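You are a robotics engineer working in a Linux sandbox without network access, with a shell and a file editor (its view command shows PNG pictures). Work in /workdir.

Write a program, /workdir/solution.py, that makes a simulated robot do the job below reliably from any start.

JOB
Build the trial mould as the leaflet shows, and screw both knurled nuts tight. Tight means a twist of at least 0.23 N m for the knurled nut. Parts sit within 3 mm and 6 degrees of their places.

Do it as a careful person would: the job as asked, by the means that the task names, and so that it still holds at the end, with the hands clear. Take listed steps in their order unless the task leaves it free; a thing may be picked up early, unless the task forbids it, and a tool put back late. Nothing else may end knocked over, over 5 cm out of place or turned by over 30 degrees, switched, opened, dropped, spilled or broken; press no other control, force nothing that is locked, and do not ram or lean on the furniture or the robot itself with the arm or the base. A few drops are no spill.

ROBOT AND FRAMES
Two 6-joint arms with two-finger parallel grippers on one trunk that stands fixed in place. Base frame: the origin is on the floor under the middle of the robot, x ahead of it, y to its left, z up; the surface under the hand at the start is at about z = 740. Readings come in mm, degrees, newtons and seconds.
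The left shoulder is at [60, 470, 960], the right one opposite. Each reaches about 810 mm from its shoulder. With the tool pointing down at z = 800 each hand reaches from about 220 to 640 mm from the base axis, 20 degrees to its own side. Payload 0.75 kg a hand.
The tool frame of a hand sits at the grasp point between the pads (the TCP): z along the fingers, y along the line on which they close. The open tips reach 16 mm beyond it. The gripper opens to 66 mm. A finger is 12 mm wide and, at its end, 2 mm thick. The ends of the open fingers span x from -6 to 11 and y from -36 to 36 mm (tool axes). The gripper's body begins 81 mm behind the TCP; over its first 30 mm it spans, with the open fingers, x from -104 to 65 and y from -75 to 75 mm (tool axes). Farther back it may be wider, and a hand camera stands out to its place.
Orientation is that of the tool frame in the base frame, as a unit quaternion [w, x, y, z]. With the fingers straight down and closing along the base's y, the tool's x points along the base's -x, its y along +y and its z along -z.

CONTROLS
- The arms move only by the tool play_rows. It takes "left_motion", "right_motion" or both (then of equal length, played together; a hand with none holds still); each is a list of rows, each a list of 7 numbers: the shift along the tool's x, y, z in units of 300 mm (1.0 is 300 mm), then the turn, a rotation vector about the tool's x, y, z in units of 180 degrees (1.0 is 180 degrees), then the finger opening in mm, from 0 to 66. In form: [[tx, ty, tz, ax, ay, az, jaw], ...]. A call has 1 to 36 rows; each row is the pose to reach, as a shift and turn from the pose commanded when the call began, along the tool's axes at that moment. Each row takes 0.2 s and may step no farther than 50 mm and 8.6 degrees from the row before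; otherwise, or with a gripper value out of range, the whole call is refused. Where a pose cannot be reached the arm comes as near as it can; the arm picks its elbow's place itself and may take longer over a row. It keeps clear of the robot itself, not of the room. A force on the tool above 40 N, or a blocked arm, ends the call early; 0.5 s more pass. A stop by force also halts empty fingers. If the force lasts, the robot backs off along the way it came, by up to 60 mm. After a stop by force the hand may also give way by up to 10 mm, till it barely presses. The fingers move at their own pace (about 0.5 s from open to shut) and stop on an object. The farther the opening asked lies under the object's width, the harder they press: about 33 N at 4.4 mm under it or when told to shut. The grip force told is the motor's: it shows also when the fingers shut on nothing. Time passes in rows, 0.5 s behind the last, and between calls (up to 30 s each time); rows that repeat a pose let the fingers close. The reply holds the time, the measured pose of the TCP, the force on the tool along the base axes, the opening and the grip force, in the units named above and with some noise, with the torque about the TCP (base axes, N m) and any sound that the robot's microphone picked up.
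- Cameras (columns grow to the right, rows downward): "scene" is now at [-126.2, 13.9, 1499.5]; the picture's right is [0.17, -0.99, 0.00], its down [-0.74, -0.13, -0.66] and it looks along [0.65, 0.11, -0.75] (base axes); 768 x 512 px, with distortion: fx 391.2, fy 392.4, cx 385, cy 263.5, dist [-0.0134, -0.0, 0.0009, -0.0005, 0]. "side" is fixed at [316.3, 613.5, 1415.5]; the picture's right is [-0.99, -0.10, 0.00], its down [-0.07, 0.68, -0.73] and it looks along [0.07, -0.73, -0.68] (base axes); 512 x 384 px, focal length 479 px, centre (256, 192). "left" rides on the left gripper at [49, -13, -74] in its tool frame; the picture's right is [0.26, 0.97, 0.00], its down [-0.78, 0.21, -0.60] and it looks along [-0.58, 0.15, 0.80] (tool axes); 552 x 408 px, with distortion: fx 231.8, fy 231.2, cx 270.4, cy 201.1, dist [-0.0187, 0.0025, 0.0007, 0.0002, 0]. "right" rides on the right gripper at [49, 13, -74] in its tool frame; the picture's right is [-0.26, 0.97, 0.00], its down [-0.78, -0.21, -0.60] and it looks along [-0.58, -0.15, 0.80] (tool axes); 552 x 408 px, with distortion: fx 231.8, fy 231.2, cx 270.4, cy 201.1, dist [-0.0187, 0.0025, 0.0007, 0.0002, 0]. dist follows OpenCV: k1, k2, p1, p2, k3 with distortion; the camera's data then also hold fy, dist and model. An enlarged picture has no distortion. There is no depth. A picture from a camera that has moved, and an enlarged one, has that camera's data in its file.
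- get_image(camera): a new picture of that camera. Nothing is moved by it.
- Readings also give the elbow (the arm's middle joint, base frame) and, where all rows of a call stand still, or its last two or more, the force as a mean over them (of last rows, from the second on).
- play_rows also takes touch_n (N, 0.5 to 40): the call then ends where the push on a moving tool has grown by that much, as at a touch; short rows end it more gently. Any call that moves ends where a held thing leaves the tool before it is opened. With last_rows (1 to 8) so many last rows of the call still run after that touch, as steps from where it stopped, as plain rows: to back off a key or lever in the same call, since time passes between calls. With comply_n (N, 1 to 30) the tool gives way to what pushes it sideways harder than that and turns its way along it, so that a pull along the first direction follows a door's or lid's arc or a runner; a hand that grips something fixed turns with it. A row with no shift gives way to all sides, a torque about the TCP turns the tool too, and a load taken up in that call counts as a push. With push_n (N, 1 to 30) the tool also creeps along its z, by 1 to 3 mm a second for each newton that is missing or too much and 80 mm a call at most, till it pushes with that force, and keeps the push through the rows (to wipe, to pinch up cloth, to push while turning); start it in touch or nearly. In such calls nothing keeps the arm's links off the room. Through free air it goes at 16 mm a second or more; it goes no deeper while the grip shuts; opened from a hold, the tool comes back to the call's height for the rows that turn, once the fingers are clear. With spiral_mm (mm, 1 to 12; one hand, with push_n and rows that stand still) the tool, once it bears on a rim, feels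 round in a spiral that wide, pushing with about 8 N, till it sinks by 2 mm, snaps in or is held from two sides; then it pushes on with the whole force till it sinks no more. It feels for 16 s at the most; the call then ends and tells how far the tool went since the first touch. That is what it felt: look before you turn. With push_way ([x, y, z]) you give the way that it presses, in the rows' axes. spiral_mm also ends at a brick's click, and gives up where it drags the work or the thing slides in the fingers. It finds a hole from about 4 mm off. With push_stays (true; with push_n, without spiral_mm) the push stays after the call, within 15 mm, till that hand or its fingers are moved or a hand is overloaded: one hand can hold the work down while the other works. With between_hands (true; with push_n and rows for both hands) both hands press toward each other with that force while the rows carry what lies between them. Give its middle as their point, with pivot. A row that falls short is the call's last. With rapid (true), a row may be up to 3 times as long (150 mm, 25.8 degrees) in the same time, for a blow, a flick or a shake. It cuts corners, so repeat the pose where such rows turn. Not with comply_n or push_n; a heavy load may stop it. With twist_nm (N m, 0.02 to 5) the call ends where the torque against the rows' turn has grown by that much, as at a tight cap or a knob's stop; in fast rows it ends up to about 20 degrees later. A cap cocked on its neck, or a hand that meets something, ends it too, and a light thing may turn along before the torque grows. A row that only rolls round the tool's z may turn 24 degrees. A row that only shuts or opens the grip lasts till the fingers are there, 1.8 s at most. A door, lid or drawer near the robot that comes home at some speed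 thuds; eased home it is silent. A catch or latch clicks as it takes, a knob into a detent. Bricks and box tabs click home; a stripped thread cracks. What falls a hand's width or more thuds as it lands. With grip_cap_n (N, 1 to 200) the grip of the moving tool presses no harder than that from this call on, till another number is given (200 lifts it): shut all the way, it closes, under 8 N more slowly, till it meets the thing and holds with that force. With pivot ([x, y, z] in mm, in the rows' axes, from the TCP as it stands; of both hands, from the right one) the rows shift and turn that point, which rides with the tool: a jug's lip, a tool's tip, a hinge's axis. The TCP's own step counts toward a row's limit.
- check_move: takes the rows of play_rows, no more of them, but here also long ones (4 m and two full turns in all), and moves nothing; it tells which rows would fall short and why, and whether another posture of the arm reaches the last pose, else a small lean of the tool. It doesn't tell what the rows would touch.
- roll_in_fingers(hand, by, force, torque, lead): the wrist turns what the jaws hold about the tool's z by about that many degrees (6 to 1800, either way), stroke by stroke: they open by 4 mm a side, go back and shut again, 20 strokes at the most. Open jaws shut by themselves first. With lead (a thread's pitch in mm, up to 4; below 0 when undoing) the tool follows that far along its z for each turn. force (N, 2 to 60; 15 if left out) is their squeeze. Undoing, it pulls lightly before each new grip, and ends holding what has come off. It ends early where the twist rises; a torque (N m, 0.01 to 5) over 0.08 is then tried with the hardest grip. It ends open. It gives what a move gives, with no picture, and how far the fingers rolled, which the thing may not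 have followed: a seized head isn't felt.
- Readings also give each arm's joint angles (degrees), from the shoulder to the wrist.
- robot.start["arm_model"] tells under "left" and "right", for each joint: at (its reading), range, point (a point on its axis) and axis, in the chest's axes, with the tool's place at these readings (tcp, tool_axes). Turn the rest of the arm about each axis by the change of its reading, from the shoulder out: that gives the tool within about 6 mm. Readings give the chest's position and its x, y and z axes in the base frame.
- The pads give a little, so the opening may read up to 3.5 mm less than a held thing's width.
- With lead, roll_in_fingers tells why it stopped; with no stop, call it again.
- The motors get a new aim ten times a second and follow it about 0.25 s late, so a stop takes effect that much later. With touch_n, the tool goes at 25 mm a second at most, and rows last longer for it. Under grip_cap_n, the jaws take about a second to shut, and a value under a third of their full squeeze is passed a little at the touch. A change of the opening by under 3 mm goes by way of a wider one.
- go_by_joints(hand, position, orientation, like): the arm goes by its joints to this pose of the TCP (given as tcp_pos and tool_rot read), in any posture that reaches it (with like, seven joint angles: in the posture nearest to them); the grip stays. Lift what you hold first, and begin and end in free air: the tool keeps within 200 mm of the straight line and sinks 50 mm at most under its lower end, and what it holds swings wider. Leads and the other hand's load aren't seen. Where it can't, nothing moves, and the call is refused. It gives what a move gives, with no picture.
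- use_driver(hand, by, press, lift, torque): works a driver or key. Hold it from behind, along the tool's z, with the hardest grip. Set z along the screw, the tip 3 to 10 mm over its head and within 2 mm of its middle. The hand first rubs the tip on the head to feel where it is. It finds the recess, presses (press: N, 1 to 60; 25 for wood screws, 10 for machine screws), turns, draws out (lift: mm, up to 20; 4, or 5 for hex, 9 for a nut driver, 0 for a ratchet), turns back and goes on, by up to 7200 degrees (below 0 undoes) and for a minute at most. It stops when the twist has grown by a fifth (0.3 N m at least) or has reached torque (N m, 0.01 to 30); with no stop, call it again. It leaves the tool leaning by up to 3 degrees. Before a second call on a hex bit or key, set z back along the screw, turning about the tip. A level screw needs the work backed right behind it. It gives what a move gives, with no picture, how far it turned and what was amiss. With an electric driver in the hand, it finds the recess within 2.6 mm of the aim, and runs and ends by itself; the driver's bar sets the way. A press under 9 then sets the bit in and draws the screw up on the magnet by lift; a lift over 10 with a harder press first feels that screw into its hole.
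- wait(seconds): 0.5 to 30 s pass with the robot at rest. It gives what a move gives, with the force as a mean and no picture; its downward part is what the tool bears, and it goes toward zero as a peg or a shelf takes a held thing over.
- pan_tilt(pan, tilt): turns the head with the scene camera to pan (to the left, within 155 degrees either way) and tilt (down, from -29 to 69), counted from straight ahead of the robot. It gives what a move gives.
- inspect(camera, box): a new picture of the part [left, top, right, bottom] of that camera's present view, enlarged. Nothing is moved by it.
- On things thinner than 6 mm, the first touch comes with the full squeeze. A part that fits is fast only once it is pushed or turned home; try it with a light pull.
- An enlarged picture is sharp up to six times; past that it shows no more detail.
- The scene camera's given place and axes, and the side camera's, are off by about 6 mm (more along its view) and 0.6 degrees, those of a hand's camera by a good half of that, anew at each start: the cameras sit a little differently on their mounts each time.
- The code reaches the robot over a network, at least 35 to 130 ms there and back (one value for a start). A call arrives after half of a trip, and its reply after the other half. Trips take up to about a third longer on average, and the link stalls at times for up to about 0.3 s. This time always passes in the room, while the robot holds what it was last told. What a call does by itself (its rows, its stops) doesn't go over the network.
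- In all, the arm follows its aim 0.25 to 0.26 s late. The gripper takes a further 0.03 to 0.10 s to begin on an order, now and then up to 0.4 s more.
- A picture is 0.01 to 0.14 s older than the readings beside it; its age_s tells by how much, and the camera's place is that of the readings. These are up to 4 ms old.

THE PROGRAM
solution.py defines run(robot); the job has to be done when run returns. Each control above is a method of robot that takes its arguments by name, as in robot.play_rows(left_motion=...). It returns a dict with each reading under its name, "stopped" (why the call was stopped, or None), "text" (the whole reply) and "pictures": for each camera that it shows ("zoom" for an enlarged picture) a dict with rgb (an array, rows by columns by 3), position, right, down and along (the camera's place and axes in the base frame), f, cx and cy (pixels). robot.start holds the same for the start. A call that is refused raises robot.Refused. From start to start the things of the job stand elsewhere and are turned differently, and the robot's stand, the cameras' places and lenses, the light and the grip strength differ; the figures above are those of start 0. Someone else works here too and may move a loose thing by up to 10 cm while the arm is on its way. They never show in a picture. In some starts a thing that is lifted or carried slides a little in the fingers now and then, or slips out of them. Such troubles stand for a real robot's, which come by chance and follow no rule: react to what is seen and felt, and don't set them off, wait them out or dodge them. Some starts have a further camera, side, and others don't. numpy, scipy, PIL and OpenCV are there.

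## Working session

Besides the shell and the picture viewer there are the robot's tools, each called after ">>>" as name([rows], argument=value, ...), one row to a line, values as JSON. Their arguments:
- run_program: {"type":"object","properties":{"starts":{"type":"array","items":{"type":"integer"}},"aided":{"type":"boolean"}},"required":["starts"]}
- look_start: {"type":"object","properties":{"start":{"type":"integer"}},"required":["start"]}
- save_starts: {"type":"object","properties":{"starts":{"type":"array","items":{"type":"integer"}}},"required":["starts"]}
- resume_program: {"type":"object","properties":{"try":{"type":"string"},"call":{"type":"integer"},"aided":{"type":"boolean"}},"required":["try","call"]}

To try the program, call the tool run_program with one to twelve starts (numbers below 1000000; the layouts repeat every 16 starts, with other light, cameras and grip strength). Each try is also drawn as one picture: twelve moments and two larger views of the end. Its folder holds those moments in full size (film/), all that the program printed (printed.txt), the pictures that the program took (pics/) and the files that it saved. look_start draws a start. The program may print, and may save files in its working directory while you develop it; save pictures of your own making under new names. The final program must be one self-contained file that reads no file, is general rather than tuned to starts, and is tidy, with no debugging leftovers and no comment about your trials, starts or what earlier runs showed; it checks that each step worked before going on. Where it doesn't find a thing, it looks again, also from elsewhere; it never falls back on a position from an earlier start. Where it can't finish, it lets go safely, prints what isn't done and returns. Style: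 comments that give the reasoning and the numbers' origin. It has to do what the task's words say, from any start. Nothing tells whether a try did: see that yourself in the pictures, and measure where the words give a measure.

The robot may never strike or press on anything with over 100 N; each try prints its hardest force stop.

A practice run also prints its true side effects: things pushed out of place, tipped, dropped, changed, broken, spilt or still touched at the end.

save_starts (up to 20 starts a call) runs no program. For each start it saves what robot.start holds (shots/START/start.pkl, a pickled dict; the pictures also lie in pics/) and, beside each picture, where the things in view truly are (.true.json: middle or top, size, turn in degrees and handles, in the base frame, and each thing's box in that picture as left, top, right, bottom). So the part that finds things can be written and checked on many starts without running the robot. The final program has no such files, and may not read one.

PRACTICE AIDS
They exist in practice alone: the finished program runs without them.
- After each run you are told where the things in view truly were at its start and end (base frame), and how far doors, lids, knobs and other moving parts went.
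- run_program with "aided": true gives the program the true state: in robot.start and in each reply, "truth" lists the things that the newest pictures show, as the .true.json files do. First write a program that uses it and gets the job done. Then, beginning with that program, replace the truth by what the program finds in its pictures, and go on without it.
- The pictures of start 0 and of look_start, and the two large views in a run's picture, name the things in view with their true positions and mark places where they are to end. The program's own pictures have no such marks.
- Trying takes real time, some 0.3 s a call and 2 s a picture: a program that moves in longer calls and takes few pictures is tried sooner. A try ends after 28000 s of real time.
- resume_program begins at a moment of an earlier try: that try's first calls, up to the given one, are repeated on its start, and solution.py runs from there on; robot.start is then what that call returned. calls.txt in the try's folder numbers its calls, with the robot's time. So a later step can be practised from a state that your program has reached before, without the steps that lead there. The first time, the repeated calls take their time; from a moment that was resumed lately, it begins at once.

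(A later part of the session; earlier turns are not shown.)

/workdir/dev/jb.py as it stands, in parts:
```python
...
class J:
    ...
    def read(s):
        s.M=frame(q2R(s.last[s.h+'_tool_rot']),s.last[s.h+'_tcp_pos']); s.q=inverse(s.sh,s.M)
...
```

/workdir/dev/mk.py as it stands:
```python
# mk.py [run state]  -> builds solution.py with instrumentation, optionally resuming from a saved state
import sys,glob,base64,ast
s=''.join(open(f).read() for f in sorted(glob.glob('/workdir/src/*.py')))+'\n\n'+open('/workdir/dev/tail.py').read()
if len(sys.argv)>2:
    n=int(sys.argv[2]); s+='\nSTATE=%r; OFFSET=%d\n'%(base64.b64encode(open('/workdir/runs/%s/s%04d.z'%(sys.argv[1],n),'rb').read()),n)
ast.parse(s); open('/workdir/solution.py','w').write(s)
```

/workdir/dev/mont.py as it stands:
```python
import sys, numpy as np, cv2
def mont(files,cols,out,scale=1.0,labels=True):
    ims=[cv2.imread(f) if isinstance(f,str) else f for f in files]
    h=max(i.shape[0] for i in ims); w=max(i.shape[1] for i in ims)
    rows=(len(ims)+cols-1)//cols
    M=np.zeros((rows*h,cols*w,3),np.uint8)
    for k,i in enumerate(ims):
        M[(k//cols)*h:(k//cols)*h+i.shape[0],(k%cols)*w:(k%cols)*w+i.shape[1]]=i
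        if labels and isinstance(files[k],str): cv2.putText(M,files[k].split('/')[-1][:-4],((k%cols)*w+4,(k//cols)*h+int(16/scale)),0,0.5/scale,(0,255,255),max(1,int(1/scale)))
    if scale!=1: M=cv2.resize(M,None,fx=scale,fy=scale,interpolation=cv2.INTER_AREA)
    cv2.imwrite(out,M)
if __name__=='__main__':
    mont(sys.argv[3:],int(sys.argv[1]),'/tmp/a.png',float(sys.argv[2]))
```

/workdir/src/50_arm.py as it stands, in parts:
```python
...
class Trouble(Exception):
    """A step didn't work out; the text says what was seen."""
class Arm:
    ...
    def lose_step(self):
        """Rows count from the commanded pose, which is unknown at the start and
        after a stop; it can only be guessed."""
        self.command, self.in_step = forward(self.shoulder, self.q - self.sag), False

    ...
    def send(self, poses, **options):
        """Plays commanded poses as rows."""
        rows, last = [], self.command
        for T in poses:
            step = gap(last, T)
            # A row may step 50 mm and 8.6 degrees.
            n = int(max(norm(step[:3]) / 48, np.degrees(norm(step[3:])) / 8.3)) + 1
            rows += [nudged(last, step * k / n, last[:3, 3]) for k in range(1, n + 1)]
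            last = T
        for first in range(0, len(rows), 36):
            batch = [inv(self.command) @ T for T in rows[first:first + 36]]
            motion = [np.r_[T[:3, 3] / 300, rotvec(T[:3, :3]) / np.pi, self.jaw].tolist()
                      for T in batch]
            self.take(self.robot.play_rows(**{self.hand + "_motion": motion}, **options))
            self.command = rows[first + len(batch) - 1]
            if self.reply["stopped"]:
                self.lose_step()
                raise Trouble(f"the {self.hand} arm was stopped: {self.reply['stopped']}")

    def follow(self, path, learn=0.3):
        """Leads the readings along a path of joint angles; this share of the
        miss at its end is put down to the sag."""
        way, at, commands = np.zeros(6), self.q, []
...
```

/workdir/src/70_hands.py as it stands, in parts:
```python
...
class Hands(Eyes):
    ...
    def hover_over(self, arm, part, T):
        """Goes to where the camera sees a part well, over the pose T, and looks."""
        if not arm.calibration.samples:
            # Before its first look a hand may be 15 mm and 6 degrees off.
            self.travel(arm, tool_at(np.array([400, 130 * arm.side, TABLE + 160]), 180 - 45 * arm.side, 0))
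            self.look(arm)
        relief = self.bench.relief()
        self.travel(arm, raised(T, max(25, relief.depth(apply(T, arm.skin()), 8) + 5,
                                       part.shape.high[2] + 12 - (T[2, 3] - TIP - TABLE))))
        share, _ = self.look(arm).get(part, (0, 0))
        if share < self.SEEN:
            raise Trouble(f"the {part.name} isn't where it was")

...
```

```bash
cd /workdir; cut -c1-230 runs/014_start0/log.txt; ls runs/014_start0 | head -80
```

```text
   1     follow l 7 to [ 258.  519. 1065.] miss [-2.  -1.1  4.6  0.8 -1.1  0. ] sag [0.   1.25 0.6  0.   0.   0.  ] F [3.2 0.4 3.1] w 65.9
   3     follow r 7 to [ 258. -520. 1065.] miss [-1.9  0.3  5.3 -0.5 -1.  -0. ] sag [0.   1.25 0.6  0.   0.   0.  ] F [ 2.4 -0.1  1.6] w 65.9
   8 CARRY sprue to [ 410. -300.]
   8 PICK right sprue tilt 0 at [ 514.8 -163.6  775. ]
  10     follow r 15 to [ 400. -142.  924.] miss [  2.3 -10.7   7.7  -0.1  -0.3  -6.2] sag [0.   1.25 0.6  0.   0.   0.  ] F [-5.4 -4.8 -1.6] w 34.0
  11   look r innov [ 2.6  1.7  0.7 -1.1  0.8  0.9] grip  base0.93/23 ejec0.74/188 rise0.84/13 rise0.81/137 bloc0.70/114 inse0.61/93 inse0.62/75 nut0.65/67 nut0.67/47 bush0.57/61 bush0.74/75 spri0.64/40 spri0.70/49  1.0s
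  12     follow r 13 to [ 513. -187.  804.] miss [ -0.4 -21.7   4.1  -0.2   0.1  -5.3] sag [-0.3   0.76  0.95 -0.09  0.11  0.9 ] F [-0.1  0.9  2.6] w 34.0
  13   look r innov [-1.9 -0.3 -0.9 -0.5 -0.3 -0.1] grip  base0.55/265 nut0.61/108 bush0.66/32 bush0.77/120 spri0.87/90 spru0.40/78  0.3s
  14     follow r 6 to [ 511. -183.  789.] miss [ -4.1 -18.   -1.8  -0.5   0.6  -3.6] sag [-0.85 -0.08  1.85 -0.15 -0.37  1.8 ] F [-3.7 -1.1  1. ] w 34.0
  15     follow r 6 to [ 510. -174.  789.] miss [-5.  -8.9 -2.3 -0.3  0.6 -1.6] sag [-1.5  -1.12  3.35 -0.24 -1.2   2.95] F [0.5 1.  2.2] w 34.0
  16     follow r 6 to [ 514. -170.  789.] miss [-1.3 -5.4 -2.  -0.4  0.1 -0.7] sag [-1.76 -1.74  4.81 -0.21 -1.71  3.45] F [1.1 1.2 2.3] w 34.0
  17     follow r 6 to [ 514. -168.  790.] miss [-1.7 -3.2 -1.  -0.   0.4 -0.7] sag [-1.9  -1.97  5.47 -0.38 -2.    3.74] F [-0.9 -0.7  2.7] w 34.0
  18     follow r 6 to [ 515. -167.  790.] miss [-0.1 -1.9 -1.3 -0.3 -0.1 -0.3] sag [-2.03 -2.13  5.9  -0.27 -2.07  3.93] F [1.2 0.6 2.2] w 34.0
  19     follow r 4 to [ 515. -168.  775.] miss [-0.4 -0.5 -0.7 -0.1 -0.  -0.1] sag [-2.06 -2.17  6.12 -0.43 -2.23  4.09] F [-0.4  0.   2.2] w 34.0
  20     jaw 12 -> 22.7 32.7 moved [-0.1 -0.2 -0.3  0.1  0.1  0. ]
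  21     follow r 5 to [ 515. -168.  799.] miss [-0.  -0.6 -0.7 -0.2  0.2  0.1] sag [-2.05 -2.13  6.21 -0.46 -2.27  4.15] F [ 0.4  0.1 -5.1] w 22.7
  22     follow r 11 to [ 412. -293.  793.] miss [ 2.1  8.4  5.6  0.3 -0.5 -0.3] sag [-2.08 -2.    6.06 -0.5  -2.05  4.05] F [0.3 0.  1.7] w 22.7
  23     follow r 4 to [ 412. -289.  778.] miss [-0.7  3.7  0.5 -0.1 -0.  -0.5] sag [-1.79 -2.08  5.76 -0.51 -1.83  4.44] F [-3.1 -2.4  2.3] w 22.7
  24     follow r 3 to [ 413. -282.  775.] miss [ 1.6  7.1  2.5 -0.   0.1 -0.1] sag [-2.05 -2.18  6.19 -0.46 -2.27  4.15] F [-3.4 -2.7  2.4] w 22.7
  25     jaw 34 -> 33.3 0.0 moved [-0.1 -0.1  0.   0.   0.2  0. ]
  26     follow r 3 to [ 419. -275.  804.] miss [ 5.8  7.7  6.5  0.2 -0.4  0. ] sag [-2.05 -2.18  6.19 -0.46 -2.27  4.15] F [-0.7 -0.5 -4.3] w 33.3
  26 CARRY bush to [ 460. -300.]
  26 PICK right bush tilt 0 at [ 447.  -215.3  774. ]
  27     follow r 5 to [ 449. -210.  802.] miss [ 2.2  7.1  3.1  0.4  0.2 -0.1] sag [-2.05 -2.18  6.19 -0.46 -2.27  4.15] F [-5.2 -3.7  1.4] w 33.3
  28   look r innov [-0.5 -0.7  0.6  0.4 -0.2 -0. ] grip  base0.72/30 bloc0.65/80 inse0.82/158 nut0.72/29 bush0.67/98 bush0.77/98 spru0.64/201  0.3s
  29     follow r 6 to [ 450. -212.  787.] miss [ 2.7  4.7  1.8 -0.  -0.2 -0.5] sag [-1.93 -2.03  5.68 -0.32 -1.94  4.23] F [1.  1.  2.2] w 33.3
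  30     follow r 6 to [ 448. -213.  786.] miss [ 0.1  3.2  0.7  0.1 -0.2 -0.2] sag [-1.74 -1.82  5.04 -0.42 -1.6   4.74] F [0.2 0.  2.4] w 33.3
  31     follow r 6 to [ 448. -216.  785.] miss [-0.2  0.4 -0.2 -0.   0.1  0.3] sag [-1.57 -1.77  4.86 -0.45 -1.57  5.  ] F [-1.5  0.   1.9] w 33.3
  32     follow r 3 to [ 448. -216.  771.] miss [ 0.1  0.3 -1.8 -0.   0.1  0. ] sag [-1.56 -1.73  4.79 -0.4  -1.48  4.82] F [-1.3 -0.8  2.3] w 33.3
  33     follow r 1 to [ 448. -215.  773.] miss [ 0.1  0.3 -0.5 -0.2  0.3 -0.1] sag [-1.56 -1.63  4.74 -0.38 -1.49  4.8 ] F [-0.7  1.2 -4.7] w 33.3
  34     jaw 12 -> 22.7 33.3 moved [ 0.9  0.6  0.5  0.2 -0.3 -0. ]
  35     follow r 5 to [ 450. -214.  801.] miss [ 1.8  0.9  2.6  0.  -0.1  0.1] sag [-1.55 -1.5   4.63 -0.38 -1.33  4.85] F [-0.5  0.6 -4.3] w 22.7
  36     follow r 7 to [ 458. -305.  787.] miss [-5.7 -2.9  1.   0.2 -0.1 -0.2] sag [-1.56 -1.54  4.21 -0.44 -0.96  4.81] F [0.9 0.8 2.5] w 22.6
  37     follow r 3 to [ 454. -307.  775.] miss [-3.4 -1.9 -0.8 -0.2  0.1  0.1] sag [-1.6  -1.87  4.78 -0.38 -1.26  4.81] F [-0.7 -0.2  1.1] w 22.6
  38     follow r 2 to [ 453. -307.  773.] miss [-1.1 -0.5  2.4  0.2 -0.3 -0.1] sag [-1.55 -1.55  4.61 -0.38 -1.34  4.85] F [1.5 1.9 0.1] w 22.6
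  39     jaw 34 -> 33.8 0.1 moved [ 0.1  0.4 -0.1  0.1 -0.1 -0. ]
  40     follow r 3 to [ 456. -307.  801.] miss [ 2.3 -0.1  7.6  0.2 -1.3  0.1] sag [-1.55 -1.55  4.61 -0.38 -1.34  4.85] F [ 6.   1.8 -2.8] w 33.8
  40 CARRY spring to [ 330. -210.]
  40 PICK right spring tilt 0 at [ 457.2 -136.6  766.5]
  41     follow r 8 to [ 458. -134.  790.] miss [ 1.   2.9 -1.2  0.   0.1  0.4] sag [-1.55 -1.55  4.61 -0.38 -1.34  4.85] F [-6.7 -5.6  1.7] w 24.0
  42   look r innov [ 0.1 -0.1  0.  -0.   0.2  0.1] grip  core0.58/27 base0.54/94 ejec0.57/58 bloc0.73/192 nut0.57/110 spri0.82/69 spri0.84/20  0.4s
  43     follow r 6 to [ 459. -138.  779.] miss [ 1.8 -1.1 -0.1  0.  -0.1  0.1] sag [-1.51 -1.36  4.32 -0.36 -1.23  4.77] F [0.5 1.4 3.4] w 24.0
  44     follow r 6 to [ 458. -137.  779.] miss [ 1.3 -0.2 -0.3  0.2 -0.2  0.1] sag [-1.6  -1.32  4.26 -0.4  -1.25  4.63] F [-0.7  1.2  1.8] w 24.0
  45     follow r 3 to [ 459. -136.  765.] miss [ 0.6  0.9 -1.3 -0.1 -0.1  0. ] sag [-1.65 -1.31  4.26 -0.4  -1.39  4.52] F [1.3 1.  3. ] w 24.0
  46     follow r 1 to [ 459. -138.  766.] miss [-0.6 -1.  -0.9 -0.3  0.4  0. ] sag [-1.63 -1.23  4.18 -0.45 -1.41  4.56] F [-1.5 -0.9 -3.1] w 24.0
  47     jaw 2.1999999999999993 -> 13.4 33.3 moved [ 1.5  0.9  2.9 -0.  -0.3 -0. ]
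  48     follow r 5 to [ 461. -136.  794.] miss [ 1.3  1.   0.6  0.1  0.1 -0. ] sag [-1.65 -1.12  4.15 -0.43 -1.27  4.54] F [ 0.3  0.5 -3.6] w 13.4
  49     follow r 8 to [ 332. -197.  783.] miss [-0.8 12.6  4.6  0.3 -0.4 -0.1] sag [-1.69 -0.89  3.59 -0.31 -0.88  4.45] F [ 1.3 -0.5  1.5] w 13.4
  50     follow r 4 to [ 333. -191.  769.] miss [ 0.2  6.1  0.8 -0.1  0.1 -0.1] sag [-1.25 -0.84  3.1  -0.35 -0.59  4.97] F [-0.8 -1.3  2. ] w 13.4
  51     follow r 3 to [ 335. -180.  766.] miss [ 2.7 11.1  3.7  0.  -0.1 -0.2] sag [-1.65 -1.17  4.12 -0.43 -1.27  4.54] F [-3.5 -4.9  8.4] w 13.4
  52     jaw 24.2 -> 24.6 0.1 moved [ 0.5  0.9  0.3  0.2 -0.1  0. ]
  53     follow r 3 to [ 341. -166.  791.] miss [ 5.1 13.5  4.3  0.  -0.2 -0.6] sag [-1.65 -1.17  4.12 -0.43 -1.27  4.54] F [ 0.4 -1.2 -3.8] w 24.6
  53 TOW base 19 steps to [ 444.9 -154.9] 67
  54     follow r 11 to [501. -75. 879.] miss [ 4.1 -5.6 -1.  -1.1 -0.3 -0.2] sag [-1.65 -1.17  4.12 -0.43 -1.27  4.54] F [-2.6 -2.3  1.7] w 30.5
  55   look r innov [-1.1  0.1  0.4  0.3 -0.1  0.1] grip  cavi0.80/80 core0.76/231 base0.52/524  0.3s
  56     follow r 6 to [501. -72. 804.] miss [ 2.5 -2.7 -1.4 -0.3 -0.2  0.1] sag [-1.75 -1.07  3.98 -0.74 -1.06  4.55] F [-0.2  1.   1.2] w 30.5
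  57     follow r 6 to [500. -70. 805.] miss [ 1.6 -1.  -0.4 -0.3 -0.2 -0.1] sag [-1.89 -0.99  3.96 -0.89 -1.11  4.44] F [1.7 1.5 2.4] w 30.5
  58     follow r 6 to [499. -70. 805.] miss [ 1.1 -1.   0.1  0.   0.  -0. ] sag [-1.92 -0.9   3.83 -1.07 -1.05  4.5 ] F [0.2 1.9 3. ] w 30.5
  59     follow r 4 to [500. -70. 786.] miss [ 0.2 -0.1  1.1  0.  -0.1  0. ] sag [-2.   -0.89  3.79 -1.03 -1.02  4.41] F [1.  0.7 1.9] w 30.5
  60     jaw 0 -> 9.6 33.0 moved [-0.9  1.  -0.6  0.   0.   0. ]
  61     follow r 4 to [492. -75. 786.] miss [-0.2  9.   0.7  0.7 -0.9  0.1] sag [-2.   -0.93  3.82 -1.04 -1.03  4.41] F [12.2 15.  -6.4] w 9.7
  62     follow r 5 to [480. -88. 786.] miss [-5.8 10.4  1.3  0.2 -0.2  0.6] sag [-1.41 -0.62  3.23 -1.3  -1.71  5.09] F [ 9.6 14.4 -7.1] w 9.7
  63     follow r 6 to [ 470. -105.  786.] miss [-9.2  8.9  1.9  0.2  0.5  1.1] sag [-0.44 -0.46  2.72 -1.39 -1.56  5.61] F [ 6.8 13.9 -4.5] w 9.7
  64     follow r 5 to [ 466. -119.  787.] miss [-7.3  9.3  2.4  0.2 -0.1  1. ] sag [ 0.5  -0.68  2.79 -0.88 -1.23  5.4 ] F [ 5.4 16.6 -5.1] w 9.7
  65     follow r 5 to [ 462. -138.  787.] miss [-4.5  5.2  2.4  0.4 -0.1  0.3] sag [ 1.5  -0.89  2.79 -0.86 -1.12  5.6 ] F [ 2.3 14.5 -3.2] w 9.7
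  66     follow r 5 to [ 460. -157.  787.] miss [-0.3  0.8  2.7  0.1 -0.2 -0.1] sag [ 2.07 -1.24  3.04 -0.71 -1.25  5.87] F [ 3.3 15.7 -3.4] w 9.7
  67     follow r 4 to [ 455. -173.  787.] miss [ 4.4 -2.2  3.   0.  -0.3 -0.5] sag [ 2.18 -1.52  3.1  -0.87 -1.17  6.14] F [ 6.1 15.1 -1.4] w 9.7
  68     follow r 4 to [ 447. -184.  787.] miss [ 6.2 -1.1  3.4  0.1 -0.7 -0.3] sag [ 1.81 -1.63  2.76 -1.03 -0.89  6.22] F [ 9.2 14.   0.2] w 9.7
  69     follow r 5 to [ 436. -197.  787.] miss [ 5.  -0.9  3.6  0.5 -0.9 -0.6] sag [ 1.46 -1.69  2.29 -1.41 -0.87  6.34] F [ 9.9 13.  -0.4] w 9.7
  70     follow r 3 to [ 429. -202.  787.] miss [ 3.2 -0.   3.6  0.5 -0.3 -0.4] sag [ 1.16 -1.97  2.23 -1.86 -1.29  6.92] F [12.5 13.  -0.5] w 9.7
  71     follow r 1 to [ 429. -202.  787.] miss [ 3.2 -0.1  3.4  0.4 -0.5 -0.2] sag [ 0.89 -2.23  2.06 -1.59 -1.34  6.77] F [ 6.6  8.6 14.7] w 9.7
  72     follow r 2 to [ 425. -202.  787.] miss [-4.1  0.1  0.4 -1.1  0.5 -1.3] sag [-2.   -0.93  3.82 -1.04 -1.03  4.41] F [-2.4 -4.7 -8.9] w 9.7
  73     jaw 30 -> 29.8 0.1 moved [ 1.1  2.1  1.8  0.1 -0.1  0.1]
  74     follow r 9 to [ 425. -193.  897.] miss [-0.2  6.9  8.4 -0.4 -0.2 -1. ] sag [-2.   -0.93  3.82 -1.04 -1.03  4.41] F [ 0.7 -0.2 -3.8] w 29.8
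  75   look r innov [-0.   0.8 -1.4 -0.4  0.1 -0.1] grip  base0.54/551 bloc0.82/64 nut0.67/49 bush0.74/70 bush0.71/55 spru0.56/112  0.4s
  75 PICK right ejector tilt 0 at [334.3 -61.6 759.5]
  76     follow r 9 to [335. -46. 830.] miss [ 1.4 16.3  1.5  0.3  0.3 -0.1] sag [-2.   -0.93  3.82 -1.04 -1.03  4.41] F [-4.8 -6.7  0.7] w 59.8
  77   look r innov [0.5 0.9 1.  0.  0.4 0.1] grip  base0.70/155 ejec0.09/247 rise0.83/99 ring0.72/73 bloc0.83/137 inse0.54/66 inse0.61/90 nut0.74/75 spri0.75/36 spri0.85/37  0.6s
  77 Traceback (most recent call last):
  File "solution.py", line 1897, in run
    _run(SPY[0])
    ~~~~^^^^^^^^
  File "solution.py", line 1810, in run
    Job(robot).build()
    ~~~~~~~~~~~~~~~~^^
  File "solution.py", line 1806, in build
    self.advance()
    ~~~~~~~~~~~~^^
  File "solution.py", line 1846, in <lambda>
    setattr(cls, name, lambda self, *a, **k: f(old, self, *a, **k))
                                             ~^^^^^^^^^^^^^^^^^^^^
  File "solution.py", line 1889, in _
    _save(self, 's%04d.z' % (len(REC) + OFFSET)); return old(self)
                                                         ~~~^^^^^^
  File "solution.py", line 1798, in advance
    self.pick(arm, part, hold)
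    ~~~~~~~~~^^^^^^^^^^^^^^^^^
  File "solution.py", line 1846, in <lambda>
    setattr(cls, name, lambda self, *a, **k: f(old, self, *a, **k))
                                             ~^^^^^^^^^^^^^^^^^^^^
  File "solution.py", line 1873, in _
    return old(self, *a, **k)
  File "solution.py", line 1588, in pick
    tool = self.grip(arm, part, hold.tool, hold.grip.width)
  File "solution.py", line 1570, in grip
    self.hover_over(arm, part, T)
    ~~~~~~~~~~~~~~~^^^^^^^^^^^^^^
  File "solution.py", line 1564, in hover_over
    raise Trouble(f"the {part.name} isn't where it was")
<run_path>.Trouble: the ejector plate isn't where it was

calls.txt
film
film.png
log.txt
pics
printed.txt
rec.pkl
s0008.z
s0026.z
s0040.z
s0053.z
s0075.z
solution.py
v0011.jpg
v0013.jpg
v0028.jpg
v0042.jpg
v0055.jpg
v0075.jpg
v0077.jpg
```

```bash
cd /workdir; cut -c1-230 runs/014_start14/log.txt; ls runs/014_start14 | head -80
```

```text
   1     follow l 7 to [ 259.  519. 1066.] miss [-1.3 -0.8  6.   0.8 -1.1  0.1] sag [0.   1.25 0.6  0.   0.   0.  ] F [2.8 1.  2. ] w 65.9
   3     follow r 7 to [ 257. -520. 1065.] miss [-2.9  0.4  5.4 -0.8 -1.   0.1] sag [0.   1.25 0.6  0.   0.   0.  ] F [ 3.1 -0.7  2.3] w 66.0
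   8 CARRY nut to [ 410. -200.]
   8 PICK right nut tilt 44 at [ 603.9 -144.   765.8]
  10     follow r 15 to [ 401. -143.  924.] miss [  2.9 -10.8   7.6  -0.1  -0.4  -6.2] sag [0.   1.25 0.6  0.   0.   0.  ] F [-5.1 -6.3 -1.1] w 37.9
  11   look r innov [-1.8 -1.  -0.9 -1.9 -0.6 -2.6] grip  rise0.93/26 rise0.82/124 ring0.83/67 bloc0.90/78 inse0.74/113 nut0.69/52 bush0.68/25 spri0.81/42 spru0.68/86  0.6s
  12     follow r 13 to [ 611. -180.  801.] miss [  0.8 -32.3   7.   -0.6  -1.   -5.2] sag [-0.31  0.76  0.96 -0.11  0.07  0.9 ] F [-3.4 -0.4  3.3] w 37.9
  13   look r innov [-2.2 -1.5 -4.2 -0.5 -0.5  0.1] grip  core0.08/8 base0.74/269 nut0.59/97  0.3s
  14     follow r 6 to [ 608. -175.  782.] miss [ -5.5 -26.2  -2.7  -0.9   0.4  -3.7] sag [-0.95 -0.14  1.86  0.79 -0.83  0.  ] F [-7.5 -2.4  3. ] w 37.9
  15     follow r 6 to [ 603. -166.  775.] miss [-10.6 -17.   -9.8  -1.2   1.5  -2.7] sag [-1.77 -1.64  3.36  2.11 -2.33 -1.35] F [-5.6 -2.5  3.4] w 37.9
  16     follow r 6 to [ 604. -163.  775.] miss [-10.2 -14.3 -10.2  -0.8   2.   -1.8] sag [-2.12 -2.8   4.86  2.78 -3.71 -1.84] F [-7.3 -2.9  6.6] w 37.9
  17     follow r 6 to [ 604. -157.  774.] miss [ -9.9  -8.4 -10.5  -1.    1.7  -0.9] sag [-2.48 -3.58  6.36  3.24 -4.41 -2.11] F [-6.7 -2.9  6.8] w 37.9
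  18     follow r 6 to [ 605. -152.  774.] miss [ -9.1  -3.7 -10.9  -0.8   1.2   0.1] sag [-2.59 -4.03  7.86  3.26 -4.87 -2.11] F [-3.9 -1.2  4.2] w 37.9
  19     follow r 6 to [ 608. -151.  778.] miss [-6.3 -2.5 -7.2 -0.8  0.9  0. ] sag [-2.58 -4.13  8.99  3.42 -5.09 -2.54] F [-5.6 -2.3  2.6] w 37.9
  20     follow r 2 to [ 607. -151.  772.] miss [-0.6 -0.3 -1.2  0.   0.   0. ] sag [-2.52 -4.24  9.75  3.23 -5.26 -2.52] F [-2.   0.5  2.4] w 37.9
  21     jaw 15.600000000000001 -> 15.9 0.2 moved [ 0.3 -0.3 -0.4  0.   0.1 -0.1]
  21 Traceback (most recent call last):
  File "solution.py", line 1897, in run
    _run(SPY[0])
    ~~~~^^^^^^^^
  File "solution.py", line 1810, in run
    Job(robot).build()
    ~~~~~~~~~~~~~~~~^^
  File "solution.py", line 1806, in build
    self.advance()
    ~~~~~~~~~~~~^^
  File "solution.py", line 1846, in <lambda>
    setattr(cls, name, lambda self, *a, **k: f(old, self, *a, **k))
                                             ~^^^^^^^^^^^^^^^^^^^^
  File "solution.py", line 1889, in _
    _save(self, 's%04d.z' % (len(REC) + OFFSET)); return old(self)
                                                         ~~~^^^^^^
  File "solution.py", line 1791, in advance
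    if not self.base_in_reach():
           ~~~~~~~~~~~~~~~~~~^^
  File "solution.py", line 1775, in base_in_reach
    self.tow_or_make_way(base, tow)
    ~~~~~~~~~~~~~~~~~~~~^^^^^^^^^^^
  File "solution.py", line 1739, in tow_or_make_way
    return self.set_aside(max(tow.in_way, key=lambda p: p.shape.radius), way,
           ~~~~~~~~~~~~~~^^^^^^^^^^^^^^^^^^^^^^^^^^^^^^^^^^^^^^^^^^^^^^^^^^^^
                          pinned=(*pinned, part))
                          ^^^^^^^^^^^^^^^^^^^^^^^
  File "solution.py", line 1733, in set_aside
    return self.carry(part, shift)
           ~~~~~~~~~~^^^^^^^^^^^^^
  File "solution.py", line 1846, in <lambda>
    setattr(cls, name, lambda self, *a, **k: f(old, self, *a, **k))
                                             ~^^^^^^^^^^^^^^^^^^^^
  File "solution.py", line 1873, in _
    return old(self, *a, **k)
  File "solution.py", line 1601, in carry
    self.pick(arm, part, shift.hold)
    ~~~~~~~~~^^^^^^^^^^^^^^^^^^^^^^^
  File "solution.py", line 1846, in <lambda>
    setattr(cls, name, lambda self, *a, **k: f(old, self, *a, **k))
                                             ~^^^^^^^^^^^^^^^^^^^^
  File "solution.py", line 1873, in _
    return old(self, *a, **k)
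  File "solution.py", line 1588, in pick
    tool = self.grip(arm, part, hold.tool, hold.grip.width)
  File "solution.py", line 1583, in grip
    raise Trouble(f"the fingers shut to {arm.width:.0f} mm on the {part.name}")
<run_path>.Trouble: the fingers shut to 16 mm on the knurled nut

calls.txt
film
film.png
log.txt
pics
printed.txt
rec.pkl
s0008.z
solution.py
v0011.jpg
v0013.jpg
```

```bash
cd /workdir; head -14 runs/014_start0/calls.txt | cut -c1-300; python - <<'E'
import pickle,numpy as np
start,rec,*m=pickle.load(open('runs/014_start0/rec.pkl','rb'))
for i in (0,1,2,3,8,9,11):
    n,k,r=rec[i]
    print(i,n,{a:(np.round(b[-1],3),len(b)) if 'motion' in a else b for a,b in k.items()})
    print(r['text'][:900])
E
```

```text
1 3.5 s play_rows
2 4.2 s go_by_joints
3 7.0 s play_rows
4 7.8 s go_by_joints
5 9.1 s pan_tilt
6 9.1 s get_image
7 9.2 s inspect
8 9.2 s inspect
9 29.7 s play_rows
10 31.0 s play_rows
11 31.1 s get_image
12 39.8 s play_rows
13 39.8 s get_image
14 42.0 s play_rows
0 play_rows {'left_motion': (array([ 2.700e-01,  1.375e+00, -4.000e-02, -5.000e-03, -1.100e-02,
       -1.000e-03,  6.600e+01]), 14)}
time: 3.5
left_tcp_pos: [258.0, 518.9, 1064.6]
left_tool_rot: [0.01, 0.0, 1.0, 0.007]
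left_ft_force: [3.2, 0.4, 3.1]
left_wrist_torque: [0.02, 0.09, 0.1]
left_gripper_width: 65.9
left_gripper_force: 0.1
left_joint angles: [-13.4, -30.4, 0.0, 117.4, -0.5, 91.6, -13.5]
left_elbow: [-37.6, 448.5, 1248.6]
right_tcp_pos: [386.8, -222.7, 987.5]
right_tool_rot: [-0.009, -0.002, 1.0, -0.007]
right_ft_force: [-1.1, -0.7, -0.9]
right_wrist_torque: [0.02, -0.04, 0.0]
right_gripper_width: 65.9
right_gripper_force: 0.1
right_joint angles: [37.1, 11.7, 0.0, 88.7, 0.0, 80.9, 36.9]
right_elbow: [157.4, -395.6, 1241.3]
left joints allow a turn about the tool's z of: [160.0, -180.0]
chest position: [0.1, 0.0, 960.0]
chest axes: [[1.0, 0.0, 0.0], [0.0, 1.0, 0.0], [0.0, 0.0, 1.0]]
head pan, tilt: [9.8, 48.7]
1 go_by_joints {'hand': 'left', 'position': [257.0874067810669, 520.3688868191197, 1068.392015560099], 'orientation': [np.float64(0.01986345525056974), np.float64(0.0006979848452638628), np.float64(0.9997894825143148), np.float64(0.0050937821334528415)], 'like': [-13.4, -30.4, 0.0, 117.4, -0.5, 91.6, -13.5]}
time: 4.2
left_tcp_pos: [257.4, 519.8, 1064.5]
left_tool_rot: [0.012, 0.001, 1.0, 0.004]
left_ft_force: [3.6, -0.2, 1.5]
left_wrist_torque: [0.04, 0.06, 0.07]
left_gripper_width: 65.9
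left_gripper_force: 0.1
left_joint angles: [-14.1, -30.5, 0.0, 117.5, 0.0, 91.6, -14.3]
left_elbow: [-40.8, 447.3, 1247.7]
right_tcp_pos: [386.9, -222.7, 987.5]
right_tool_rot: [-0.009, -0.002, 1.0, -0.007]
right_ft_force: [-1.9, -1.2, -0.3]
right_wrist_torque: [0.05, -0.01, 0.03]
right_gripper_width: 65.9
right_gripper_force: 0.2
right_joint angles: [37.1, 11.7, 0.0, 88.7, 0.0, 80.9, 36.9]
right_elbow: [157.4, -395.6, 1241.3]
chest position: [0.1, 0.0, 960.0]
chest axes: [[1.0, 0.0, 0.0], [0.0, 1.0, 0.0], [0.0, 0.0, 1.0]]
head pan, tilt: [9.8, 48.7]
2 play_rows {'right_motion': (array([ 4.42e-01, -9.92e-01, -2.42e-01,  5.00e-03, -8.00e-03,  1.00e-03,
        6.60e+01]), 11)}
time: 7.0
left_tcp_pos: [257.3, 519.7, 1064.5]
left_tool_rot: [0.012, 0.001, 1.0, 0.003]
left_ft_force: [2.3, -0.1, 1.1]
left_wrist_torque: [0.02, 0.0, 0.04]
left_gripper_width: 65.9
left_gripper_force: 0.1
left_joint angles: [-14.2, -30.5, 0.0, 117.6, 0.0, 91.6, -14.3]
left_elbow: [-40.8, 447.3, 1247.7]
right_tcp_pos: [258.1, -519.7, 1065.3]
right_tool_rot: [0.009, 0.0, 1.0, -0.004]
right_ft_force: [2.4, -0.1, 1.6]
right_wrist_torque: [0.05, -0.05, -0.11]
right_gripper_width: 65.9
right_gripper_force: 0.0
right_joint angles: [-13.8, -30.1, 0.0, 117.1, -0.3, 91.9, -13.9]
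right_elbow: [-31.4, -445.1, 1250.3]
right joints allow a turn about the tool's z of: [190.0, -160.0]
chest position: [0.1, 0.0, 960.0]
chest axes: [[1.0, 0.0, 0.0], [0.0, 1.0, 0.0], [0.0, 0.0, 1.0]]
head pan, tilt: [9.8, 48.7]
3 go_by_joints {'hand': 'right', 'position': [256.4124023580058, -520.1962909057913, 1068.3646413127003], 'orientation': [np.float64(0.01817315601964082), np.float64(-0.0006980087683178361), np.float64(0.9998237497593908), np.float64(-0.004660321997032324)], 'like': [-13.8, -30.1, 0.0, 117.1, -0.3, 91.9, -13.9]}
time: 7.8
left_tcp_pos: [257.2, 519.7, 1064.4]
left_tool_rot: [0.012, 0.001, 1.0, 0.003]
left_ft_force: [3.1, -0.9, 1.6]
left_wrist_torque: [0.03, 0.02, 0.03]
left_gripper_width: 65.9
left_gripper_force: 0.1
left_joint angles: [-14.2, -30.5, 0.0, 117.6, 0.0, 91.6, -14.3]
left_elbow: [-40.8, 447.3, 1247.7]
right_tcp_pos: [256.9, -519.1, 1065.1]
right_tool_rot: [0.01, -0.001, 1.0, -0.004]
right_ft_force: [1.8, 0.7, 1.8]
right_wrist_torque: [-0.06, -0.07, -0.09]
right_gripper_width: 65.9
right_gripper_force: 0.0
right_joint angles: [-13.9, -30.5, 0.0, 117.4, -0.2, 91.8, -14.0]
right_elbow: [-37.2, -446.2, 1248.4]
chest position: [0.1, 0.0, 960.0]
chest axes: [[1.0, 0.0, 0.0], [0.0, 1.0, 0.0], [0.0, 0.0, 1.0]]
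head pan, tilt: [9.8, 48.7]
8 play_rows {'right_motion': (array([-5.200e-01,  1.143e+00,  3.920e-01,  4.000e-03,  1.400e-02,
        8.750e-01,  3.400e+01]), 36)}
time: 29.7
left_tcp_pos: [256.6, 519.9, 1064.6]
left_tool_rot: [0.012, 0.0, 1.0, 0.003]
left_ft_force: [0.8, -0.7, 0.2]
left_wrist_torque: [0.03, -0.01, 0.02]
left_gripper_width: 65.9
left_gripper_force: 0.0
left_joint angles: [-14.3, -30.7, 0.0, 117.7, 0.1, 91.6, -14.4]
left_elbow: [-39.1, 445.4, 1250.0]
right_tcp_pos: [413.0, -183.1, 944.3]
right_tool_rot: [-0.001, 0.982, 0.19, 0.0]
right_ft_force: [-5.3, -4.8, -1.2]
right_wrist_torque: [-0.06, 0.03, -0.1]
right_gripper_width: 34.0
right_gripper_force: 0.0
right_joint angles: [39.1, 21.2, 0.0, 83.2, 0.1, 75.6, -162.9]
right_elbow: [184.4, -364.7, 1217.7]
right joints allow a turn about the tool's z of: [330.0, -10.0]
chest position: [0.1, 0.0, 960.0]
chest axes: [[1.0, 0.0, 0.0], [0.0, 1.0, 0.0], [0.0, 0.0, 1.0]]
head pan, tilt: [0.1, 49.9]
9 play_rows {'right_motion': (array([ 1.50e-02, -1.80e-01,  9.60e-02,  1.00e-03, -1.00e-03, -1.28e-01,
        3.40e+01]), 5)}
time: 31.0
left_tcp_pos: [256.5, 519.9, 1064.6]
left_tool_rot: [0.012, 0.0, 1.0, 0.003]
left_ft_force: [1.1, -0.6, 0.6]
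left_wrist_torque: [0.06, -0.02, 0.05]
left_gripper_width: 65.9
left_gripper_force: 0.0
left_joint angles: [-14.3, -30.7, 0.0, 117.7, 0.1, 91.6, -14.4]
left_elbow: [-39.1, 445.4, 1250.0]
right_tcp_pos: [400.5, -142.5, 924.2]
right_tool_rot: [0.002, 0.943, 0.332, 0.002]
right_ft_force: [-5.4, -4.8, -1.6]
right_wrist_torque: [0.0, 0.09, -0.1]
right_gripper_width: 34.0
right_gripper_force: 0.1
right_joint angles: [44.0, 25.5, 0.0, 80.2, -0.3, 74.0, -174.7]
right_elbow: [189.2, -346.7, 1205.4]
right hand out of reach, approached as far as the arm can: row 4 (row 4: joint 6 at its end (1 is at the shoulder); short by 15.0 mm and 6.0 degrees)
right joints allow a turn about the tool's z of: [350.0, 0.0]
chest position: [0.1, 0.0, 960.0]
chest axes: [[1.0, 0.0, 0.0], [0.0, 1.0
11 play_rows {'right_motion': (array([ 1.69e-01,  3.63e-01,  4.15e-01, -3.00e-03,  0.00e+00, -9.11e-01,
        3.40e+01]), 35)}
time: 39.8
left_tcp_pos: [256.4, 520.0, 1064.6]
left_tool_rot: [0.013, 0.0, 1.0, 0.003]
left_ft_force: [0.8, -1.3, -0.2]
left_wrist_torque: [0.0, 0.01, 0.04]
left_gripper_width: 65.9
left_gripper_force: 0.1
left_joint angles: [-14.3, -30.7, 0.0, 117.7, 0.1, 91.6, -14.4]
left_elbow: [-39.1, 445.4, 1250.0]
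right_tcp_pos: [512.6, -187.3, 803.8]
right_tool_rot: [0.008, -0.206, 0.978, 0.004]
right_ft_force: [-0.1, 0.9, 2.6]
right_wrist_torque: [-0.08, 0.03, 0.09]
right_gripper_width: 34.0
right_gripper_force: 0.0
right_joint angles: [31.9, 45.8, 0.0, 68.5, 0.1, 64.8, 8.1]
right_elbow: [277.1, -335.5, 1125.9]
right joints allow a turn about the tool's z of: [160.0, -180.0]
chest position: [0.1, 0.0, 960.0]
chest axes: [[1.0, 0.0, 0.0], [0.0, 1.0, 0.0], [0.0, 0.0, 1.0]]
head pan, tilt: [0.1, 49.9]
```

```bash
cd /workdir; python - <<'E'
import re
p='src/70_hands.py'; s=open(p).read()
s=s.replace("180 - 45 * arm.side, 0))","-45 * arm.side, 0))")
open(p,'w').write(s)
p='src/50_arm.py'; s=open(p).read()
s=s.replace("""                raise Trouble(f"the {self.hand} arm was stopped: {self.reply['stopped']}")
""","""                raise Trouble(f"the {self.hand} arm was stopped: {self.reply['stopped']}")
            if "out of reach" in self.reply["text"]:
                self.lose_step()
                raise Trouble(f"the {self.hand} arm fell short of its aim")
""")
open(p,'w').write(s)
E
python dev/mk.py; python dev/mont.py 1 0.8 runs/014_start0/v0077.jpg
```

```text
(no output)
```

View /tmp/a.png

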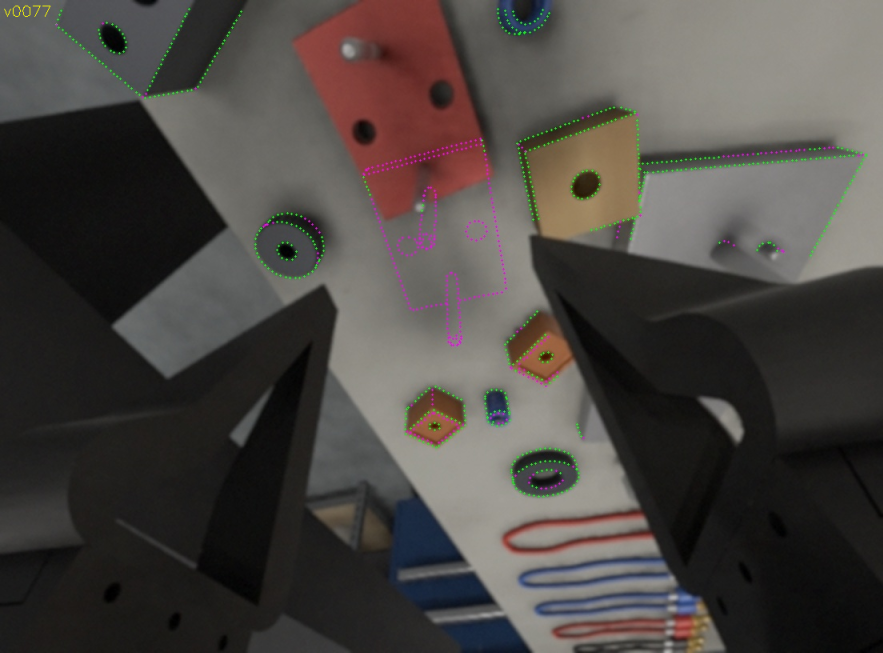

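>>> run_program(starts=[14,1,2], aided=true)

```text
start 14: the program ran to its end; ended at 120 s after 57 calls; force stops 0; side effects: none; picture: runs/015_start14/film.png
truly, at the start (base frame, mm): mould base plate middle [533.0, -90.0, 796.0], turned -86.0 degrees; ejector plate middle [375.0, 142.0, 770.0], turned -152.0 degrees; core plate middle [493.0, 90.0, 749.0], turned -91.0 degrees; cavity plate middle [586.0, 106.0, 750.0], turned -76.0 degrees; riser block middle [390.0, 66.0, 756.0], turned 74.0 degrees; return spring middle [306.0, -302.0, 750.0], turned 24.0 degrees; copper insert middle [333.0, -6.0, 750.0], turned -83.0 degrees; guide bush middle [598.0, -265.0, 753.0], turned -141.0 degrees; riser block middle [353.0, -92.0, 756.0], turned -161.0 degrees; return spring middle [465.0, -327.0, 750.0], turned 169.0 degrees; copper insert middle [377.0, -281.0, 750.0], turned 180.0 degrees; guide bush middle [364.0, -211.0, 753.0], turned 18.0 degrees; sprue bush middle [430.0, -251.0, 755.0], turned 114.0 degrees; locating ring middle [434.0, -37.0, 745.0], turned -149.0 degrees; knurled nut middle [380.0, -157.0, 748.0], turned 156.0 degrees; knurled nut middle [614.0, -135.0, 748.0], turned -23.0 degrees
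truly, at the end (base frame, mm): mould base plate middle [511.0, -223.0, 796.0], turned -92.0 degrees; ejector plate middle [336.0, 108.0, 770.0], turned -148.0 degrees; core plate middle [493.0, 90.0, 749.0], turned -91.0 degrees; cavity plate middle [586.0, 106.0, 750.0], turned -76.0 degrees; riser block middle [390.0, 66.0, 756.0], turned 74.0 degrees; return spring middle [306.0, -302.0, 750.0], turned 24.0 degrees; copper insert middle [329.0, -165.0, 750.0], turned -180.0 degrees; guide bush middle [598.0, -265.0, 753.0], turned -141.0 degrees; riser block middle [353.0, -92.0, 756.0], turned -161.0 degrees; return spring middle [465.0, -327.0, 750.0], turned 169.0 degrees; copper insert middle [377.0, -281.0, 750.0], turned 180.0 degrees; guide bush middle [364.0, -211.0, 753.0], turned 18.0 degrees; sprue bush middle [430.0, -251.0, 755.0], turned 114.0 degrees; locating ring middle [434.0, -37.0, 745.0], turned -149.0 degrees; knurled nut middle [380.0, -157.0, 748.0], turned 156.0 degrees; knurled nut middle [426.0, -191.0, 748.0], turned -7.0 degrees
, T)
    ~~~~~~~~~~~~~~~^^^^^^^^^^^^^^
  File "solution.py", line 1567, in hover_over
    raise Trouble(f"the {part.name} isn't where it was")
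<run_path>.Trouble: the ejector plate isn't where it was

57 calls 10 pics cpu 26

start 1: the program ran to its end; ended at 369 s after 211 calls; force stops 1, the hardest at 42 N; side effects: tm core is still touched; picture: runs/015_start1/film.png
truly, at the start (base frame, mm): mould base plate middle [510.0, 38.0, 796.0], turned -72.0 degrees; ejector plate middle [323.0, 302.0, 770.0], turned 130.0 degrees; core plate middle [427.0, 258.0, 749.0], turned -98.0 degrees; cavity plate middle [533.0, 228.0, 750.0], turned -77.0 degrees; riser block middle [335.0, 182.0, 756.0], turned -68.0 degrees; return spring middle [292.0, -154.0, 750.0], turned -139.0 degrees; copper insert middle [395.0, -85.0, 750.0], turned -109.0 degrees; guide bush middle [599.0, -209.0, 753.0], turned 84.0 degrees; riser block middle [332.0, -217.0, 756.0], turned 30.0 degrees; return spring middle [388.0, 94.0, 750.0], turned 145.0 degrees; copper insert middle [484.0, -192.0, 750.0], turned -46.0 degrees; guide bush middle [281.0, 73.0, 753.0], turned 140.0 degrees; sprue bush middle [345.0, 63.0, 755.0], turned -110.0 degrees; locating ring middle [294.0, -57.0, 745.0], turned 23.0 degrees; knurled nut middle [463.0, -91.0, 748.0], turned -7.0 degrees; knurled nut middle [336.0, 9.0, 748.0], turned 16.0 degrees
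truly, at the end (base frame, mm): mould base plate middle [446.0, 164.0, 796.0], turned -73.0 degrees; ejector plate middle [446.0, 164.0, 786.0], turned 106.0 degrees; core plate middle [448.0, 163.0, 843.0], turned -73.0 degrees; cavity plate middle [533.0, 228.0, 750.0], turned -77.0 degrees; riser block middle [432.0, 212.0, 772.0], turned -74.0 degrees; return spring middle [462.0, 168.0, 778.0], turned -102.0 degrees; copper insert middle [395.0, -85.0, 750.0], turned -109.0 degrees; guide bush middle [599.0, -209.0, 753.0], turned 84.0 degrees; riser block middle [461.0, 116.0, 772.0], turned -73.0 degrees; return spring middle [431.0, 160.0, 778.0], turned 80.0 degrees; copper insert middle [484.0, -192.0, 750.0], turned -46.0 degrees; guide bush middle [290.0, 224.0, 753.0], turned 110.0 degrees; sprue bush middle [345.0, 63.0, 755.0], turned -110.0 degrees; locating ring middle [294.0, -57.0, 745.0], turned 23.0 degrees; knurled nut middle [463.0, -91.0, 748.0], turned -7.0 degrees; knurled nut middle [336.0, 9.0, 748.0], turned 16.0 degrees
th>.Trouble: the left arm was stopped: stopped in row 11 (left hand): the force on the tool passed its limit at 42 N (the readings are from after the stop); the commanded pose is now the measured one

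211 calls 40 pics cpu 56

start 2: the program ran to its end; ended at 132 s after 63 calls; force stops 0; side effects: none; picture: runs/015_start2/film.png
truly, at the start (base frame, mm): mould base plate middle [540.0, -25.0, 796.0], turned -90.0 degrees; ejector plate middle [332.0, 214.0, 770.0], turned 178.0 degrees; core plate middle [487.0, 160.0, 749.0], turned -97.0 degrees; cavity plate middle [592.0, 153.0, 750.0], turned -82.0 degrees; riser block middle [571.0, -184.0, 756.0], turned -122.0 degrees; return spring middle [332.0, 79.0, 750.0], turned 50.0 degrees; copper insert middle [358.0, -287.0, 750.0], turned 72.0 degrees; guide bush middle [617.0, -97.0, 753.0], turned -94.0 degrees; riser block middle [401.0, 46.0, 756.0], turned 154.0 degrees; return spring middle [429.0, -230.0, 750.0], turned -132.0 degrees; copper insert middle [622.0, -281.0, 750.0], turned 40.0 degrees; guide bush middle [375.0, -73.0, 753.0], turned 26.0 degrees; sprue bush middle [459.0, 64.0, 755.0], turned -3.0 degrees; locating ring middle [400.0, -136.0, 745.0], turned 17.0 degrees; knurled nut middle [562.0, -265.0, 748.0], turned -149.0 degrees; knurled nut middle [339.0, -228.0, 748.0], turned -51.0 degrees
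truly, at the end (base frame, mm): mould base plate middle [524.0, -124.0, 796.0], turned -93.0 degrees; ejector plate middle [332.0, 214.0, 770.0], turned 178.0 degrees; core plate middle [487.0, 160.0, 749.0], turned -97.0 degrees; cavity plate middle [592.0, 153.0, 750.0], turned -82.0 degrees; riser block middle [332.0, -145.0, 756.0], turned 179.0 degrees; return spring middle [332.0, 79.0, 750.0], turned 50.0 degrees; copper insert middle [358.0, -287.0, 750.0], turned 72.0 degrees; guide bush middle [368.0, -14.0, 753.0], turned -33.0 degrees; riser block middle [401.0, 46.0, 756.0], turned 154.0 degrees; return spring middle [429.0, -230.0, 750.0], turned -132.0 degrees; copper insert middle [622.0, -281.0, 750.0], turned 40.0 degrees; guide bush middle [375.0, -73.0, 753.0], turned 26.0 degrees; sprue bush middle [459.0, 64.0, 755.0], turned -3.0 degrees; locating ring middle [400.0, -136.0, 745.0], turned 17.0 degrees; knurled nut middle [394.0, -197.0, 748.0], turned -179.0 degrees; knurled nut middle [339.0, -228.0, 748.0], turned -51.0 degrees
hand} arm was stopped: {self.reply['stopped']}")
<run_path>.Trouble: the right arm was stopped: stopped in row 4 (right hand): the held thing left the tool; the commanded pose is now the measured one

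63 calls 8 pics cpu 30
```

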